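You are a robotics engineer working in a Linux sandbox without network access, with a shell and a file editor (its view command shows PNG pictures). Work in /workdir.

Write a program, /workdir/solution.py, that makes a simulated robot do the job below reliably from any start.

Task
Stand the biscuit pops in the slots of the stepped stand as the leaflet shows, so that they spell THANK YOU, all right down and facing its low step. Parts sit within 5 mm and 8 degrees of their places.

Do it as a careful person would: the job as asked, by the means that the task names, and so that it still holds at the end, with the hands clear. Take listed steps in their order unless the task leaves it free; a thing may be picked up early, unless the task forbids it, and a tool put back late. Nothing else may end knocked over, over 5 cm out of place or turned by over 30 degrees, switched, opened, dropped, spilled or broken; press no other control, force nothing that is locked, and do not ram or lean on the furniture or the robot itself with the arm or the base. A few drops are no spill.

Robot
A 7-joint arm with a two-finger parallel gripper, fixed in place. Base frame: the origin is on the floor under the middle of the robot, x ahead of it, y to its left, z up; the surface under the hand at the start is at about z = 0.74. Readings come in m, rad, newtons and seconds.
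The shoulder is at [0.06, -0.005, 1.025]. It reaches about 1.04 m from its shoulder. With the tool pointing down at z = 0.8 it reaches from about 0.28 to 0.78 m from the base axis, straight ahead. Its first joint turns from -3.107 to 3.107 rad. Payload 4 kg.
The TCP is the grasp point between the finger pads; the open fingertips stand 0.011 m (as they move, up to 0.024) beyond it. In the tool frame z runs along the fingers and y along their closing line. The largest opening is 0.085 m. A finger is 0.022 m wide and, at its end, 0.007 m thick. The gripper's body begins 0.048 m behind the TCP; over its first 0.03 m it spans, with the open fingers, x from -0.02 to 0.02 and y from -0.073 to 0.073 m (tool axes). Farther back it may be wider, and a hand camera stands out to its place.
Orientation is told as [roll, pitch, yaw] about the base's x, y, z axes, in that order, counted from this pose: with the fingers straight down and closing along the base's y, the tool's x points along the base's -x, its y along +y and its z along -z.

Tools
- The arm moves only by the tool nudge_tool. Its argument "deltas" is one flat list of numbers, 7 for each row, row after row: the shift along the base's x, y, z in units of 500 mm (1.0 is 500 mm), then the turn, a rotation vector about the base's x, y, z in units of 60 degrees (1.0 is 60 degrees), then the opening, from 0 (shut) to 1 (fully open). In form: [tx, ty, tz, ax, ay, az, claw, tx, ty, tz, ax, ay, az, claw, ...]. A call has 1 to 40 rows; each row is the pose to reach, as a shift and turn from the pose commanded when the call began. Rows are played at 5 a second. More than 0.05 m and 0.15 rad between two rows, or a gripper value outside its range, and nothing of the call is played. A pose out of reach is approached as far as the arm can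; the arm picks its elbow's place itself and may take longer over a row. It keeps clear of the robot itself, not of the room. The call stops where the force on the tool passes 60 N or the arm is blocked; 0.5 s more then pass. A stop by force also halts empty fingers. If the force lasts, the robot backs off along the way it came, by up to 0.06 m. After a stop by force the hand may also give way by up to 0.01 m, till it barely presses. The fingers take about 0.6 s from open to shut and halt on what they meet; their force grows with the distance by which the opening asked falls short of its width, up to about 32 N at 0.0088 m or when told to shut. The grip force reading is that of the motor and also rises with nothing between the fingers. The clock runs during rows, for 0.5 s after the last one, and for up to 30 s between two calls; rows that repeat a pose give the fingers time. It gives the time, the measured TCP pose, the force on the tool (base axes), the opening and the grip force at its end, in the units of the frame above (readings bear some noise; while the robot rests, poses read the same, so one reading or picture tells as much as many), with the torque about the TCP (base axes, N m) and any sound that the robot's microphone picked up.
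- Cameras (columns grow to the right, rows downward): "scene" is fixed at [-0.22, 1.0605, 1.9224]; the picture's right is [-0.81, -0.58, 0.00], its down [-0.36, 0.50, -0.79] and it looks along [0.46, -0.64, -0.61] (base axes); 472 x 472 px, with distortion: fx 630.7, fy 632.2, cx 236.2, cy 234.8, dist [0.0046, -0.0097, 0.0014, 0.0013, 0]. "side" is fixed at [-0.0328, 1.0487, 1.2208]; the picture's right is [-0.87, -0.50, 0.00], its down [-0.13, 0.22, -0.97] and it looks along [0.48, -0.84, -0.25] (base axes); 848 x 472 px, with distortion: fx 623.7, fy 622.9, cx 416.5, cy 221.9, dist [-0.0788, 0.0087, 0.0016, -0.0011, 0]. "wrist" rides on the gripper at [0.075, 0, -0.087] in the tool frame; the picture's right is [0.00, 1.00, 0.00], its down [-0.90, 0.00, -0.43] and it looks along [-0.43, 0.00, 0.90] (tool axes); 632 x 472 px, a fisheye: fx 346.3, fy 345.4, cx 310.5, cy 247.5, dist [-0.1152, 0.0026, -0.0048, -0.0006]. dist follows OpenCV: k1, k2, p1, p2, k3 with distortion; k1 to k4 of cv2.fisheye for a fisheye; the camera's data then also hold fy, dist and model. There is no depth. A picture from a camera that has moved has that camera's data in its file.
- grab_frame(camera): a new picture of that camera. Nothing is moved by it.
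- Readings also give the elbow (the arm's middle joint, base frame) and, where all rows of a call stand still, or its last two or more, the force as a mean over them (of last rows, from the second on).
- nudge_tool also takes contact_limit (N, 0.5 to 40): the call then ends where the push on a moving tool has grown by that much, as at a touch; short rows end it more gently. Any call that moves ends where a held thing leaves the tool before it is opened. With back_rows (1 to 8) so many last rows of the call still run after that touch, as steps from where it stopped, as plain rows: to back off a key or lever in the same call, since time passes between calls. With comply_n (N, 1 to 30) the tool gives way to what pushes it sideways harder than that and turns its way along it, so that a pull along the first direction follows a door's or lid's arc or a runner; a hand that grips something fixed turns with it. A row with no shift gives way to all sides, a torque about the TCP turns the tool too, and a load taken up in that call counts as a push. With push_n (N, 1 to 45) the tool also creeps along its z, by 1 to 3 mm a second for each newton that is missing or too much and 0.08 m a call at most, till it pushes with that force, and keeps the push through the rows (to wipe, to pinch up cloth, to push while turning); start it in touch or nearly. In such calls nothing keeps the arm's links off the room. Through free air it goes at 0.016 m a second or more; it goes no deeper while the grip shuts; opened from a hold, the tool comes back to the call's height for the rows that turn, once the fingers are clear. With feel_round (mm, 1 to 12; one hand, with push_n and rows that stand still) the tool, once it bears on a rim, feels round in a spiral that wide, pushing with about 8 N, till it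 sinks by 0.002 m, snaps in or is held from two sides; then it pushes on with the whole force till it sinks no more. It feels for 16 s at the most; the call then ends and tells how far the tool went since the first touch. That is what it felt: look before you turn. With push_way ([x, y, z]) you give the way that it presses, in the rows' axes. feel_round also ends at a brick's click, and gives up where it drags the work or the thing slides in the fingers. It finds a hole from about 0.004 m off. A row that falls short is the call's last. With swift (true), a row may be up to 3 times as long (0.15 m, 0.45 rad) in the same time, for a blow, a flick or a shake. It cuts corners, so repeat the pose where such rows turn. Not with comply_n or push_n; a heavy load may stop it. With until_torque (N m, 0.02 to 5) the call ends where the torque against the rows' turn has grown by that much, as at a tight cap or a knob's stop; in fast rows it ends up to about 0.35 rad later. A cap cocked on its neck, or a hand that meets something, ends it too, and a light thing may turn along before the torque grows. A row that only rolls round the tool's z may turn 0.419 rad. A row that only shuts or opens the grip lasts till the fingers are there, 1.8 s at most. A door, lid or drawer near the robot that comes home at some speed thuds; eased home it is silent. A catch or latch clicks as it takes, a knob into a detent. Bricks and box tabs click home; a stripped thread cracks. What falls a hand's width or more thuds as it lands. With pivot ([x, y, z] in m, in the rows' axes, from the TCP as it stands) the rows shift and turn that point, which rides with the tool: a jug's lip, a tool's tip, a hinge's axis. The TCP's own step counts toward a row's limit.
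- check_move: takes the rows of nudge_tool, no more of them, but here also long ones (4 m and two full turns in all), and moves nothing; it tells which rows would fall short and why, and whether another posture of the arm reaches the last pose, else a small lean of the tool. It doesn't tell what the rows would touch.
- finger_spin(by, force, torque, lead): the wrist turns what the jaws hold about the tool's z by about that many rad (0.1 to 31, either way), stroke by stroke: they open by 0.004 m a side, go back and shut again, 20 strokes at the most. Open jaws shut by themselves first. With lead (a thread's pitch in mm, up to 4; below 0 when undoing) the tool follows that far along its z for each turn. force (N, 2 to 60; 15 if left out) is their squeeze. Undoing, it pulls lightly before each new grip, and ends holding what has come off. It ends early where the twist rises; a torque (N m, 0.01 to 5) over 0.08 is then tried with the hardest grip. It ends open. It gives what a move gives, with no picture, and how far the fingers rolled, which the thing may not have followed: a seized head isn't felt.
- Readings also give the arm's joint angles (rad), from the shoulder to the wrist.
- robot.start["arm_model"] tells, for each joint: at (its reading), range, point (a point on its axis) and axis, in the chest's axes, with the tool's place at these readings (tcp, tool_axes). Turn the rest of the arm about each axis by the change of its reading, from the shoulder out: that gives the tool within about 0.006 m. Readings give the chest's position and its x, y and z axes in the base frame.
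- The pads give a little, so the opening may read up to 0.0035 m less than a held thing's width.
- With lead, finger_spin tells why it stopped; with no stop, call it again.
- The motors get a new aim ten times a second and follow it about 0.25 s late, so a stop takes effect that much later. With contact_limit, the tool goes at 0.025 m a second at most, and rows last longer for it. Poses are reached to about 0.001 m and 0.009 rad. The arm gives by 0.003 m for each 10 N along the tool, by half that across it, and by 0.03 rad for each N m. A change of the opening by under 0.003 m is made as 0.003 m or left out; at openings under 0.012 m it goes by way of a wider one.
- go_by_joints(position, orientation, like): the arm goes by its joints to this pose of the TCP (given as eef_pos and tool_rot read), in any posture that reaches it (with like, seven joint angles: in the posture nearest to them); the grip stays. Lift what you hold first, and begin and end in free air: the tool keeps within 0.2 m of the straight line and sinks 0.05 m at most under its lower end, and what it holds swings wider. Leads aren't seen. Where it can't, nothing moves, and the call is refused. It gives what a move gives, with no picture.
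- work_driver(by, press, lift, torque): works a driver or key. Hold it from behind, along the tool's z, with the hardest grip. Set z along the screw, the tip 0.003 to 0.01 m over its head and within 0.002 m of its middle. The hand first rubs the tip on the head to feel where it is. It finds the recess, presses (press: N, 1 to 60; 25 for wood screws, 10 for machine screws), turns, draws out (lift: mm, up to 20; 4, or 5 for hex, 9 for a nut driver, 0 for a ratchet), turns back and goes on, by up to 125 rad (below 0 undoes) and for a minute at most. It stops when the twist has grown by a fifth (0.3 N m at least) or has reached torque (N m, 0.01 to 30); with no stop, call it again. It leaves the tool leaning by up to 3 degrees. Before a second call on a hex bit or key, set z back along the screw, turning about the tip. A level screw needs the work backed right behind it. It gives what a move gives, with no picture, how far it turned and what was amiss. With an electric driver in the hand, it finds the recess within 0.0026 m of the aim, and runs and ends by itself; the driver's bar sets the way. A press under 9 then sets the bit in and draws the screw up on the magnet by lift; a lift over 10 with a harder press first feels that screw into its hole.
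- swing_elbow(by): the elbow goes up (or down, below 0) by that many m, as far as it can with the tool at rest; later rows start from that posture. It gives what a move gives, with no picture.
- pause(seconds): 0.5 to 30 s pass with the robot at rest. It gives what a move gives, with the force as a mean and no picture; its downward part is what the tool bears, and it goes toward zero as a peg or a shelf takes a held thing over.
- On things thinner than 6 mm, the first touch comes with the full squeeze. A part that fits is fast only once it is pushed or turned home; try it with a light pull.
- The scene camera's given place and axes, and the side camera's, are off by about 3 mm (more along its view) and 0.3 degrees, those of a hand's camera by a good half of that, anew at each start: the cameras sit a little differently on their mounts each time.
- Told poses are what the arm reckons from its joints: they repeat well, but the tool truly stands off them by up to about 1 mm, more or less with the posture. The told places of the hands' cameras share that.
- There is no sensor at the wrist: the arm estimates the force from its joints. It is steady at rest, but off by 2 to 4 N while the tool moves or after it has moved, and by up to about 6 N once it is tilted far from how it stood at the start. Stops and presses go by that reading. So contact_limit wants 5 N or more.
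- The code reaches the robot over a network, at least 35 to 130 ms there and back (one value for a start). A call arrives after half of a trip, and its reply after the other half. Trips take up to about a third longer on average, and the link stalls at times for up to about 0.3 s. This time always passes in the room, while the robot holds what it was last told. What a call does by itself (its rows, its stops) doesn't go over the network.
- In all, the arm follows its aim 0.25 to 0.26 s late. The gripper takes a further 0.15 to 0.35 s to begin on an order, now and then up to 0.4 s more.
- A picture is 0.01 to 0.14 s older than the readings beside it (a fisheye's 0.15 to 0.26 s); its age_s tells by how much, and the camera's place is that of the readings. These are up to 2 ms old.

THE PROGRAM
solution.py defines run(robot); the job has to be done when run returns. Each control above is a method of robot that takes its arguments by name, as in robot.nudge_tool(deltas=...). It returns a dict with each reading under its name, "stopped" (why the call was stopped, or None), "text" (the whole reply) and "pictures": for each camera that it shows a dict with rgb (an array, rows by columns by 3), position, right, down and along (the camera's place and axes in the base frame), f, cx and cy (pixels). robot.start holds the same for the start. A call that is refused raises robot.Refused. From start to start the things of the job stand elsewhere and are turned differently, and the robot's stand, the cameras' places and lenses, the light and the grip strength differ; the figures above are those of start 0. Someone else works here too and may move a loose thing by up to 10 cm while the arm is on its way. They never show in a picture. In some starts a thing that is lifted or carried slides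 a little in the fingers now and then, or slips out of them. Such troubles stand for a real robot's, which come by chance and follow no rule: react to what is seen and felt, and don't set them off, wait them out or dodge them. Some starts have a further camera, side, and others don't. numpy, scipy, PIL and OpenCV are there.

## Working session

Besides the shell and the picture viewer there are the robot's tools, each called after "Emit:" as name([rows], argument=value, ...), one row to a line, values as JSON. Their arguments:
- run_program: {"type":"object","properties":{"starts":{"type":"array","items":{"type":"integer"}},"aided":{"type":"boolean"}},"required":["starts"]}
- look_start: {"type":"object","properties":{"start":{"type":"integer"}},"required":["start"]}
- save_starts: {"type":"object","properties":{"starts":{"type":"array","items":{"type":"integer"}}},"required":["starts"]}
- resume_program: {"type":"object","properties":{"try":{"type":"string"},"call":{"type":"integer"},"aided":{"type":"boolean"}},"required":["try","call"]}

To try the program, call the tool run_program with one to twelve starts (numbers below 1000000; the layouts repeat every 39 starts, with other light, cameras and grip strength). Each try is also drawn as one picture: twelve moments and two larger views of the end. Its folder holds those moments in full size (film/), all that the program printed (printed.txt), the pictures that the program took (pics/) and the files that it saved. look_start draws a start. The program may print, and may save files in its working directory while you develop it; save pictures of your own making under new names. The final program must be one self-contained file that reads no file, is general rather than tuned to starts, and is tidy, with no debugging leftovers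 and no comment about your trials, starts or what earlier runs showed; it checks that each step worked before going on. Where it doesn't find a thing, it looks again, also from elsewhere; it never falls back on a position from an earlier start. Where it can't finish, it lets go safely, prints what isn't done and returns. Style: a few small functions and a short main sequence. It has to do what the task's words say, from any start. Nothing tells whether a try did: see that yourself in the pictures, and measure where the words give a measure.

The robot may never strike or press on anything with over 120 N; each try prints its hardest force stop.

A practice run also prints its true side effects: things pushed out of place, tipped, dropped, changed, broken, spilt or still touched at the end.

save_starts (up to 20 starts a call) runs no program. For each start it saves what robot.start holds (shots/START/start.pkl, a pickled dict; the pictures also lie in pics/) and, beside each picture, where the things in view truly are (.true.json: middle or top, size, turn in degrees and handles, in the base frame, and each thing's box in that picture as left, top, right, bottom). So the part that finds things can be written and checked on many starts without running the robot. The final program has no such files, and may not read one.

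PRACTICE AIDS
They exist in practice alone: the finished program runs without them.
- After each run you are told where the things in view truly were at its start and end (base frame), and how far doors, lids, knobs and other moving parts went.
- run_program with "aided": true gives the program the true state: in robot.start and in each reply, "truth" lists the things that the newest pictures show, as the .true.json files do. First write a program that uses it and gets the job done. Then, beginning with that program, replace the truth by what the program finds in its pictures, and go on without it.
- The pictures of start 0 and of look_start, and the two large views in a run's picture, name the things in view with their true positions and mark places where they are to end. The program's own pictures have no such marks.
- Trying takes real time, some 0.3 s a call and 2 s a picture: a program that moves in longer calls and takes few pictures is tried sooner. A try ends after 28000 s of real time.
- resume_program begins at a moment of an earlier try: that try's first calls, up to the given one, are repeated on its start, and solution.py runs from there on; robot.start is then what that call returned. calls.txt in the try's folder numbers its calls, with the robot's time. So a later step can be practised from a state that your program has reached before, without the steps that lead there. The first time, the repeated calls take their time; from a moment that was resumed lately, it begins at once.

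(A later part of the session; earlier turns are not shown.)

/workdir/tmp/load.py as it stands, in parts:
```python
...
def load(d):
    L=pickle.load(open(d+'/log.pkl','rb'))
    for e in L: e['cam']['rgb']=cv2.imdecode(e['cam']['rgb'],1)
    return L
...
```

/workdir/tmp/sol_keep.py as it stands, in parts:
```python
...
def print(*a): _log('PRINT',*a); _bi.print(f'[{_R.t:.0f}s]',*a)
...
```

```bash
cd /workdir && ls runs/049_start1007 runs/049_start1007/film; cat > tmp/check49.py <<'E'
import numpy as np
# stand x,y,yaw ; then teddy flower teddy T H A N K heart Y O U heart as reported (mm, deg)
D={
1007:("643 1 -80","703 -69 876 -80;689 10 875 -80;676 89 876 -79;621 107 836 -80;630 54 836 -80;639 1 836 -80;649 -53 836 -80;658 -105 836 -80;610 -114 795 -80;581 45 796 -80;590 -8 796 -80;599 -61 796 -80;573 101 795 -80"),
1008:("622 50 -92","666 -31 876 -92;668 48 875 -92;672 128 876 -91;625 158 836 -92;620 104 836 -92;621 49 836 -92;616 -4 836 -92;614 -58 836 -92;565 -57 795 -92;570 106 796 -92;568 52 796 -92;566 -2 796 -92;572 160 795 -92"),
1009:("579 -113 -89","628 -191 876 -89;627 -112 875 -89;624 -29 876 -89;573 -4 836 -89;574 -59 836 -89;576 -113 836 -89;577 -166 836 -89;578 -221 836 -89;529 -222 795 -89;524 -59 796 -89;525 -114 796 -89;527 -167 796 -89;524 -5 795 -89"),
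1010:("620 91 -86","674 14 876 -86;667 95 875 -86;661 174 876 -85;612 198 836 -86;612 144 836 -86;617 90 836 -86;621 36 836 -86;625 -17 836 -86;576 -22 795 -86;563 141 796 -86;567 86 796 -86;571 32 796 -86;559 194 795 -86"),
1011:("627 39 -100","660 -48 876 -100;673 31 875 -99;686 112 876 -99;641 146 836 -100;633 93 836 -100;623 41 836 -100;614 -14 836 -100;605 -67 836 -100;556 -58 795 -100;582 102 796 -100;573 48 796 -100;565 -4 796 -100;593 154 795 -100"),
1012:("607 96 -89","656 16 876 -89;654 97 875 -89;653 177 876 -89;601 203 836 -89;605 150 836 -89;603 96 836 -89;604 42 836 -89;606 -12 836 -89;556 -14 795 -89;552 148 796 -89;553 94 796 -89;554 40 796 -89;553 200 795 -89"),
1013:("625 86 -83","682 12 876 -83;675 92 875 -83;665 172 876 -83;607 193 836 -83;615 140 836 -83;621 85 836 -83;632 33 836 -83;635 -21 836 -83;587 -27 795 -82;565 133 796 -83;572 79 796 -83;579 25 796 -83;559 187 795 -83"),
1014:("623 -17 -84","678 -92 876 -84;670 -13 875 -84;662 68 876 -84;612 90 836 -84;614 36 836 -84;620 -17 836 -84;624 -71 836 -84;630 -125 836 -84;581 -130 795 -84;564 31 796 -84;569 -23 796 -84;575 -77 796 -84;560 87 795 -84"),
1015:("633 8 -89","682 -70 876 -89;681 9 875 -89;679 89 876 -88;627 116 836 -89;628 61 836 -89;630 8 836 -89;631 -46 836 -89;636 -100 836 -89;583 -101 795 -89;578 61 796 -89;580 7 796 -89;581 -47 796 -89;578 115 795 -89"),
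1016:("640 -51 -98","675 -137 876 -98;688 -58 875 -98;699 21 876 -98;654 56 836 -98;645 3 836 -99;637 -50 836 -98;629 -104 836 -98;621 -157 836 -98;573 -150 795 -98;595 11 796 -98;587 -43 796 -98;579 -97 796 -98;605 64 795 -98"),
1017:("676 -63 -98","710 -149 876 -98;722 -69 875 -98;734 9 876 -98;691 45 836 -98;680 -9 836 -98;672 -62 836 -98;664 -115 836 -98;660 -169 836 -98;607 -162 795 -98;634 -1 796 -98;623 -55 796 -98;618 -109 796 -98;643 51 795 -98"),
1018:("601 98 -95","640 12 876 -95;648 94 875 -95;655 173 876 -95;607 206 836 -95;603 153 836 -96;598 99 836 -96;592 45 836 -95;587 -9 836 -95;538 -5 795 -95;552 157 796 -95;547 103 796 -95;542 49 796 -95;559 210 795 -96")}
P=np.array([(50,-80,876),(50,0,875),(50,80,876),(0,108,836),(0,54,836),(0,0,836),(0,-54,836),(0,-108,836),(-50,-108,795),(-50,54,796),(-50,0,796),(-50,-54,796),(-50,108,795)],float)
for s,(a,b) in D.items():
    x,y,w=map(float,a.split()); Q=np.array([r.split() for r in b.split(';')],float)
    h=np.radians(w+90); R=np.array([[np.cos(h),np.sin(h)],[-np.sin(h),np.cos(h)]])
    E=np.c_[(Q[:,:2]-[x,y])@R.T,Q[:,2]]-P
    print(s,'max dist from slot axis %.1f mm'%np.linalg.norm(E,axis=1).max(),'back %.1f..%.1f'%(E[:,0].min(),E[:,0].max()),'left max %.1f'%abs(E[:,1]).max(),'dz',abs(E[:,2]).max(),'turn',abs(Q[:,3]-w).max())
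E
python3 tmp/check49.py; python3 - <<'E'
from PIL import Image
ims=[Image.open(f'/workdir/runs/049_start{s}/film.png').crop((120,600,520,1000)) for s in range(1007,1019)]
W=Image.new('RGB',(1600,1200))
for i,m in enumerate(ims): W.paste(m,(i%4*400,i//4*400))
W.save('/workdir/tmp/ends49.png')
E
```

```text
runs/049_start1007:
calls.txt
film
film.png
pics
printed.txt
solution.py

runs/049_start1007/film:
00_0s.png
01_37s.png
02_60s.png
03_88s.png
04_118s.png
05_149s.png
06_180s.png
07_224s.png
08_277s.png
09_345s.png
10_404s.png
11_499s.png
1007 max dist from slot axis 4.1 mm back -4.1..-1.6 left max 2.6 dz 0.0 turn 1.0
1008 max dist from slot axis 4.2 mm back -4.2..-0.8 left max 1.0 dz 0.0 turn 1.0
1009 max dist from slot axis 4.8 mm back -4.1..-1.9 left max 3.2 dz 0.0 turn 0.0
1010 max dist from slot axis 4.3 mm back -4.3..-0.5 left max 1.7 dz 0.0 turn 1.0
1011 max dist from slot axis 5.3 mm back -5.3..-2.4 left max 2.1 dz 0.0 turn 1.0
1012 max dist from slot axis 4.2 mm back -4.1..-1.1 left max 3.1 dz 0.0 turn 0.0
1013 max dist from slot axis 4.8 mm back -4.8..0.5 left max 0.9 dz 0.0 turn 1.0
1014 max dist from slot axis 4.7 mm back -4.7..0.2 left max 2.0 dz 0.0 turn 0.0
1015 max dist from slot axis 4.2 mm back -4.1..1.1 left max 1.2 dz 0.0 turn 1.0
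1016 max dist from slot axis 4.1 mm back -4.1..-0.7 left max 1.1 dz 0.0 turn 1.0
1017 max dist from slot axis 4.7 mm back -4.6..1.5 left max 1.6 dz 0.0 turn 0.0
1018 max dist from slot axis 4.6 mm back -4.6..-1.6 left max 2.3 dz 0.0 turn 1.0
```

```bash
cd /workdir && ls shots | head -50 | tr '\n' ' '; ls shots/0 shots/0/pics; python3 - <<'E'
import json,glob
for f in sorted(glob.glob('/workdir/shots/0/**/*.true.json',recursive=True))[:3]:
    d=json.load(open(f)); print(f,type(d))
    T=d if isinstance(d,list) else d.get('things',d)
    if isinstance(T,dict): print(T.keys()); continue
    for t in T: print(t)
    break
E
```

```text
0 1 10 11 12 13 14 15 16 17 18 19 2 20 21 22 23 24 25 26 27 28 29 3 30 31 32 33 34 35 36 37 38 39 4 5 6 7 8 9 shots/0:
pics
start.pkl

shots/0/pics:
000_scene.json
000_scene.png
000_scene.true.json
000_side.json
000_side.png
000_side.true.json
000_wrist.json
000_wrist.png
000_wrist.true.json
/workdir/shots/0/pics/000_scene.true.json <class 'dict'>
{'name': 'stepped stand', 'centre': [0.623, -0.017, 0.795], 'size': [0.28, 0.15, 0.11], 'yaw': -84.0, 'tilt': 0, 'foot_top_z': [0.74, 0.85], 'box': [162, 202, 260, 304]}
{'name': 'teddy biscuit pop', 'centre': [0.644, 0.316, 0.794], 'size': [0.044, 0.009, 0.096], 'yaw': -99.0, 'tilt': 2, 'foot_top_z': [0.746, 0.842], 'box': [117, 300, 133, 326]}
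{'name': 'flower biscuit pop', 'centre': [0.652, -0.367, 0.793], 'size': [0.044, 0.009, 0.094], 'yaw': -90.0, 'tilt': 2, 'foot_top_z': [0.746, 0.84], 'box': [268, 177, 278, 198]}
{'name': 'teddy biscuit pop', 'centre': [0.576, -0.28, 0.794], 'size': [0.044, 0.009, 0.096], 'yaw': -90.0, 'tilt': 2, 'foot_top_z': [0.746, 0.842], 'box': [274, 197, 284, 220]}
{'name': 'letter t biscuit pop', 'centre': [0.563, 0.3, 0.794], 'size': [0.044, 0.011, 0.096], 'yaw': -99.0, 'tilt': 2, 'foot_top_z': [0.746, 0.842], 'box': [146, 311, 161, 336]}
{'name': 'letter h biscuit pop', 'centre': [0.624, 0.202, 0.794], 'size': [0.044, 0.011, 0.096], 'yaw': -99.0, 'tilt': 2, 'foot_top_z': [0.746, 0.842], 'box': [154, 279, 168, 303]}
{'name': 'letter a biscuit pop', 'centre': [0.651, -0.251, 0.794], 'size': [0.044, 0.011, 0.096], 'yaw': -90.0, 'tilt': 2, 'foot_top_z': [0.746, 0.842], 'box': [247, 194, 258, 215]}
{'name': 'letter n biscuit pop', 'centre': [0.575, -0.338, 0.794], 'size': [0.044, 0.011, 0.096], 'yaw': -90.0, 'tilt': 2, 'foot_top_z': [0.746, 0.842], 'box': [285, 189, 294, 211]}
{'name': 'letter k biscuit pop', 'centre': [0.652, 0.374, 0.794], 'size': [0.044, 0.011, 0.096], 'yaw': -99.0, 'tilt': 2, 'foot_top_z': [0.746, 0.842], 'box': [98, 313, 114, 338]}
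{'name': 'heart biscuit pop', 'centre': [0.573, 0.357, 0.793], 'size': [0.045, 0.009, 0.094], 'yaw': -99.0, 'tilt': 2, 'foot_top_z': [0.746, 0.841], 'box': [126, 322, 143, 349]}
{'name': 'letter y biscuit pop', 'centre': [0.575, -0.222, 0.794], 'size': [0.044, 0.011, 0.096], 'yaw': -90.0, 'tilt': 2, 'foot_top_z': [0.746, 0.842], 'box': [264, 207, 273, 229]}
{'name': 'letter o biscuit pop', 'centre': [0.634, 0.259, 0.794], 'size': [0.044, 0.011, 0.096], 'yaw': -99.0, 'tilt': 2, 'foot_top_z': [0.746, 0.842], 'box': [135, 290, 151, 314]}
{'name': 'letter u biscuit pop', 'centre': [0.554, 0.243, 0.794], 'size': [0.044, 0.011, 0.096], 'yaw': -99.0, 'tilt': 2, 'foot_top_z': [0.746, 0.842], 'box': [164, 300, 179, 324]}
{'name': 'heart biscuit pop', 'centre': [0.652, -0.309, 0.793], 'size': [0.045, 0.009, 0.094], 'yaw': -90.0, 'tilt': 2, 'foot_top_z': [0.746, 0.841], 'box': [259, 185, 268, 207]}
{'name': 'waiting block', 'centre': [0.616, -0.295, 0.754], 'size': [0.23, 0.13, 0.028], 'yaw': -90.0, 'tilt': 0, 'foot_top_z': [0.74, 0.768], 'box': [235, 190, 306, 245]}
```

View /workdir/tmp/ends49.png

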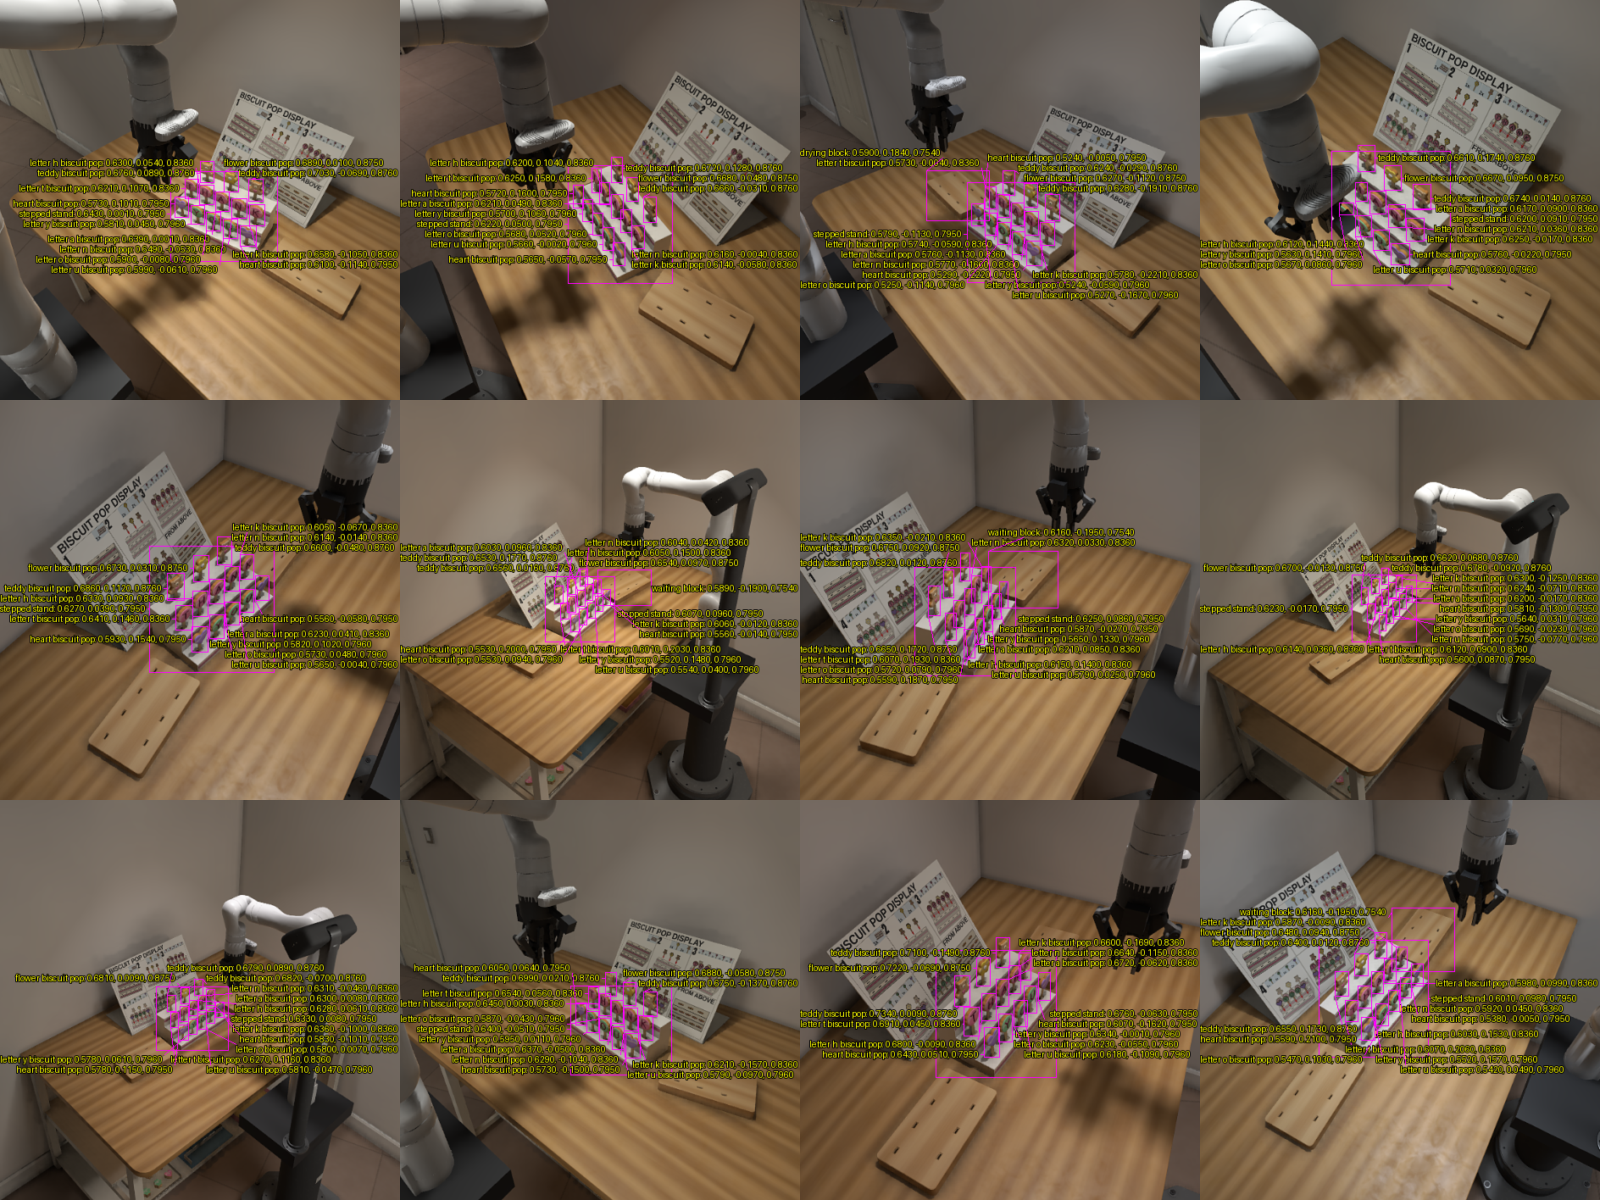

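```bash
cd /workdir && cat >> tmp/check49.py <<'E'
print('--- place of an upright pop: letters are 11 mm thick against 9 mm, so their middle is 1 mm before the stick')
P2=P.copy(); P2[[3,4,5,6,7,9,10,11],0]-=1
for s,(a,b) in D.items():
    x,y,w=map(float,a.split()); Q=np.array([r.split() for r in b.split(';')],float); out=[]
    for dw in (-0.5,0,0.5):
        h=np.radians(w+dw+90); R=np.array([[np.cos(h),np.sin(h)],[-np.sin(h),np.cos(h)]])
        out.append(np.linalg.norm(np.c_[(Q[:,:2]-[x,y])@R.T,Q[:,2]]-P2,axis=1).max())
    print(s,'worst pop, for stand angle -0.5/0/+0.5 deg:',np.round(out,1))
E
python3 tmp/check49.py | tail -13; python3 - <<'E'
import json,glob
for f in glob.glob('/workdir/shots/*/pics/000_scene.true.json'):
    d=json.load(open(f)); T=d['things']
    s=[t for t in T if 'stand' in t['name']]
    if s and abs(s[0]['centre'][0]-0.627)<1e-6 and abs(s[0]['centre'][1]-0.039)<1e-6: print(f,list(d.keys()),s[0])
E
cmp solution.py runs/049_start1018/solution.py && cmp solution.py tmp/main.py && echo "solution.py is the file that was run"; grep -n "open(\|truth\|import \|start [0-9]" solution.py
```

```text
--- place of an upright pop: letters are 11 mm thick against 9 mm, so their middle is 1 mm before the stick
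1007 worst pop, for stand angle -0.5/0/+0.5 deg: [3.4 3.3 3.8]
1008 worst pop, for stand angle -0.5/0/+0.5 deg: [4.8 4.  4.2]
1009 worst pop, for stand angle -0.5/0/+0.5 deg: [5.6 4.8 4. ]
1010 worst pop, for stand angle -0.5/0/+0.5 deg: [4.8 3.8 3. ]
1011 worst pop, for stand angle -0.5/0/+0.5 deg: [5.9 5.  4.2]
1012 worst pop, for stand angle -0.5/0/+0.5 deg: [4.7 3.8 3.9]
1013 worst pop, for stand angle -0.5/0/+0.5 deg: [4.8 3.8 3.2]
1014 worst pop, for stand angle -0.5/0/+0.5 deg: [3.4 3.7 4.5]
1015 worst pop, for stand angle -0.5/0/+0.5 deg: [4.1 3.2 3.1]
1016 worst pop, for stand angle -0.5/0/+0.5 deg: [2.8 3.4 4.1]
1017 worst pop, for stand angle -0.5/0/+0.5 deg: [3.7 4.6 5.6]
1018 worst pop, for stand angle -0.5/0/+0.5 deg: [3.5 4.3 5.1]
solution.py is the file that was run
8:import cv2
9:import numpy as np
10:from numpy import pi, radians
11:from numpy.linalg import norm
12:from scipy import ndimage
13:from scipy.optimize import least_squares
14:from scipy.spatial.transform import Rotation
```

View /workdir/runs/049_start1017/film.png

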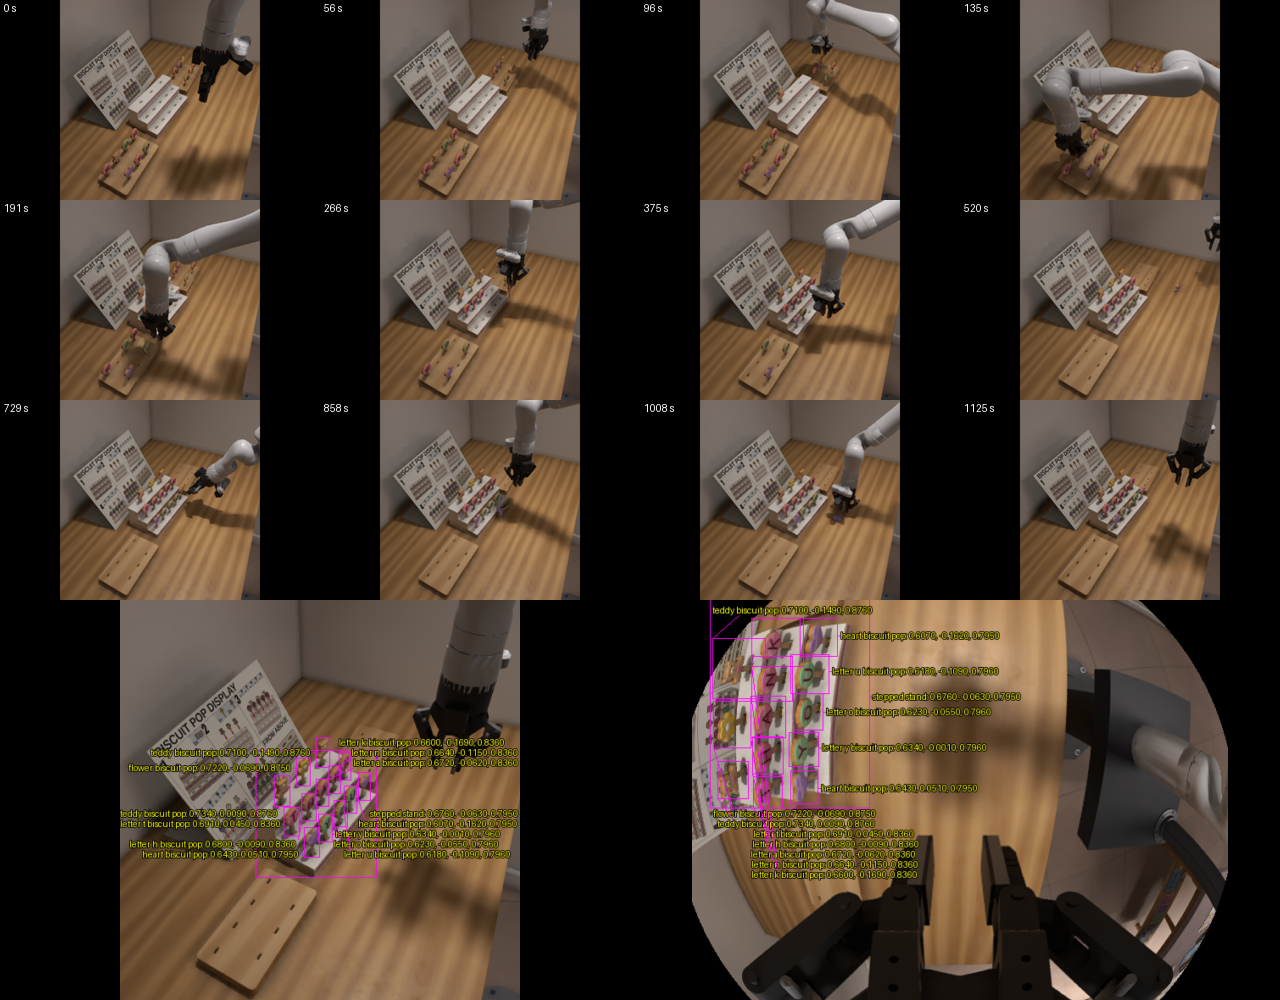

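```bash
cd /workdir && cat >> tmp/check49.py <<'E'
print('--- stand angle estimated from the rows (within its rounding), stand middle as reported')
allE=[]
for s,(a,b) in D.items():
    x,y,w=map(float,a.split()); Q=np.array([r.split() for r in b.split(';')],float); best=None
    for dw in np.linspace(-.5,.5,41):
        h=np.radians(w+dw+90); R=np.array([[np.cos(h),np.sin(h)],[-np.sin(h),np.cos(h)]])
        E=np.c_[(Q[:,:2]-[x,y])@R.T,Q[:,2]]-P2
        c=np.log1p(((E[:,:2]-np.median(E[:,:2],0))/0.6)**2).sum()
        if best is None or c<best[0]: best=(c,dw,E)
    E=best[2]; d=np.linalg.norm(E,axis=1); allE.append(E)
    print(s,'dw %.2f'%best[1],'worst %.1f mm (pop %d: %s)'%(d.max(),d.argmax(),E[d.argmax()].round(1)),'median %.1f'%np.median(d))
A=np.concatenate(allE); print('median offset',np.median(A,0).round(1))
E
python3 tmp/check49.py | tail -14
```

```text
--- stand angle estimated from the rows (within its rounding), stand middle as reported
1007 dw -0.02 worst 3.3 mm (pop 1: [-3.1  0.9  0. ]) median 2.8
1008 dw -0.10 worst 4.0 mm (pop 12: [-4.   0.1  0. ]) median 3.0
1009 dw 0.35 worst 4.2 mm (pop 2: [-3.   2.9  0. ]) median 2.7
1010 dw 0.50 worst 3.0 mm (pop 8: [-2.7 -1.2  0. ]) median 2.5
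1011 dw 0.30 worst 4.6 mm (pop 2: [-4.1  1.9  0. ]) median 3.2
1012 dw 0.25 worst 3.5 mm (pop 8: [-3.4 -0.9  0. ]) median 3.0
1013 dw 0.30 worst 3.3 mm (pop 3: [-3.3  0.4  0. ]) median 2.5
1014 dw -0.35 worst 3.4 mm (pop 10: [-3.3 -0.7  0. ]) median 2.9
1015 dw 0.35 worst 3.0 mm (pop 0: [-2.9  0.9  0. ]) median 2.3
1016 dw -0.50 worst 2.8 mm (pop 9: [-2.7  0.7  0. ]) median 2.2
1017 dw -0.50 worst 3.7 mm (pop 1: [-3.6  0.9  0. ]) median 3.0
1018 dw -0.32 worst 3.8 mm (pop 0: [-3.2 -2.   0. ]) median 3.1
median offset [-2.7  0.1  0. ]
```

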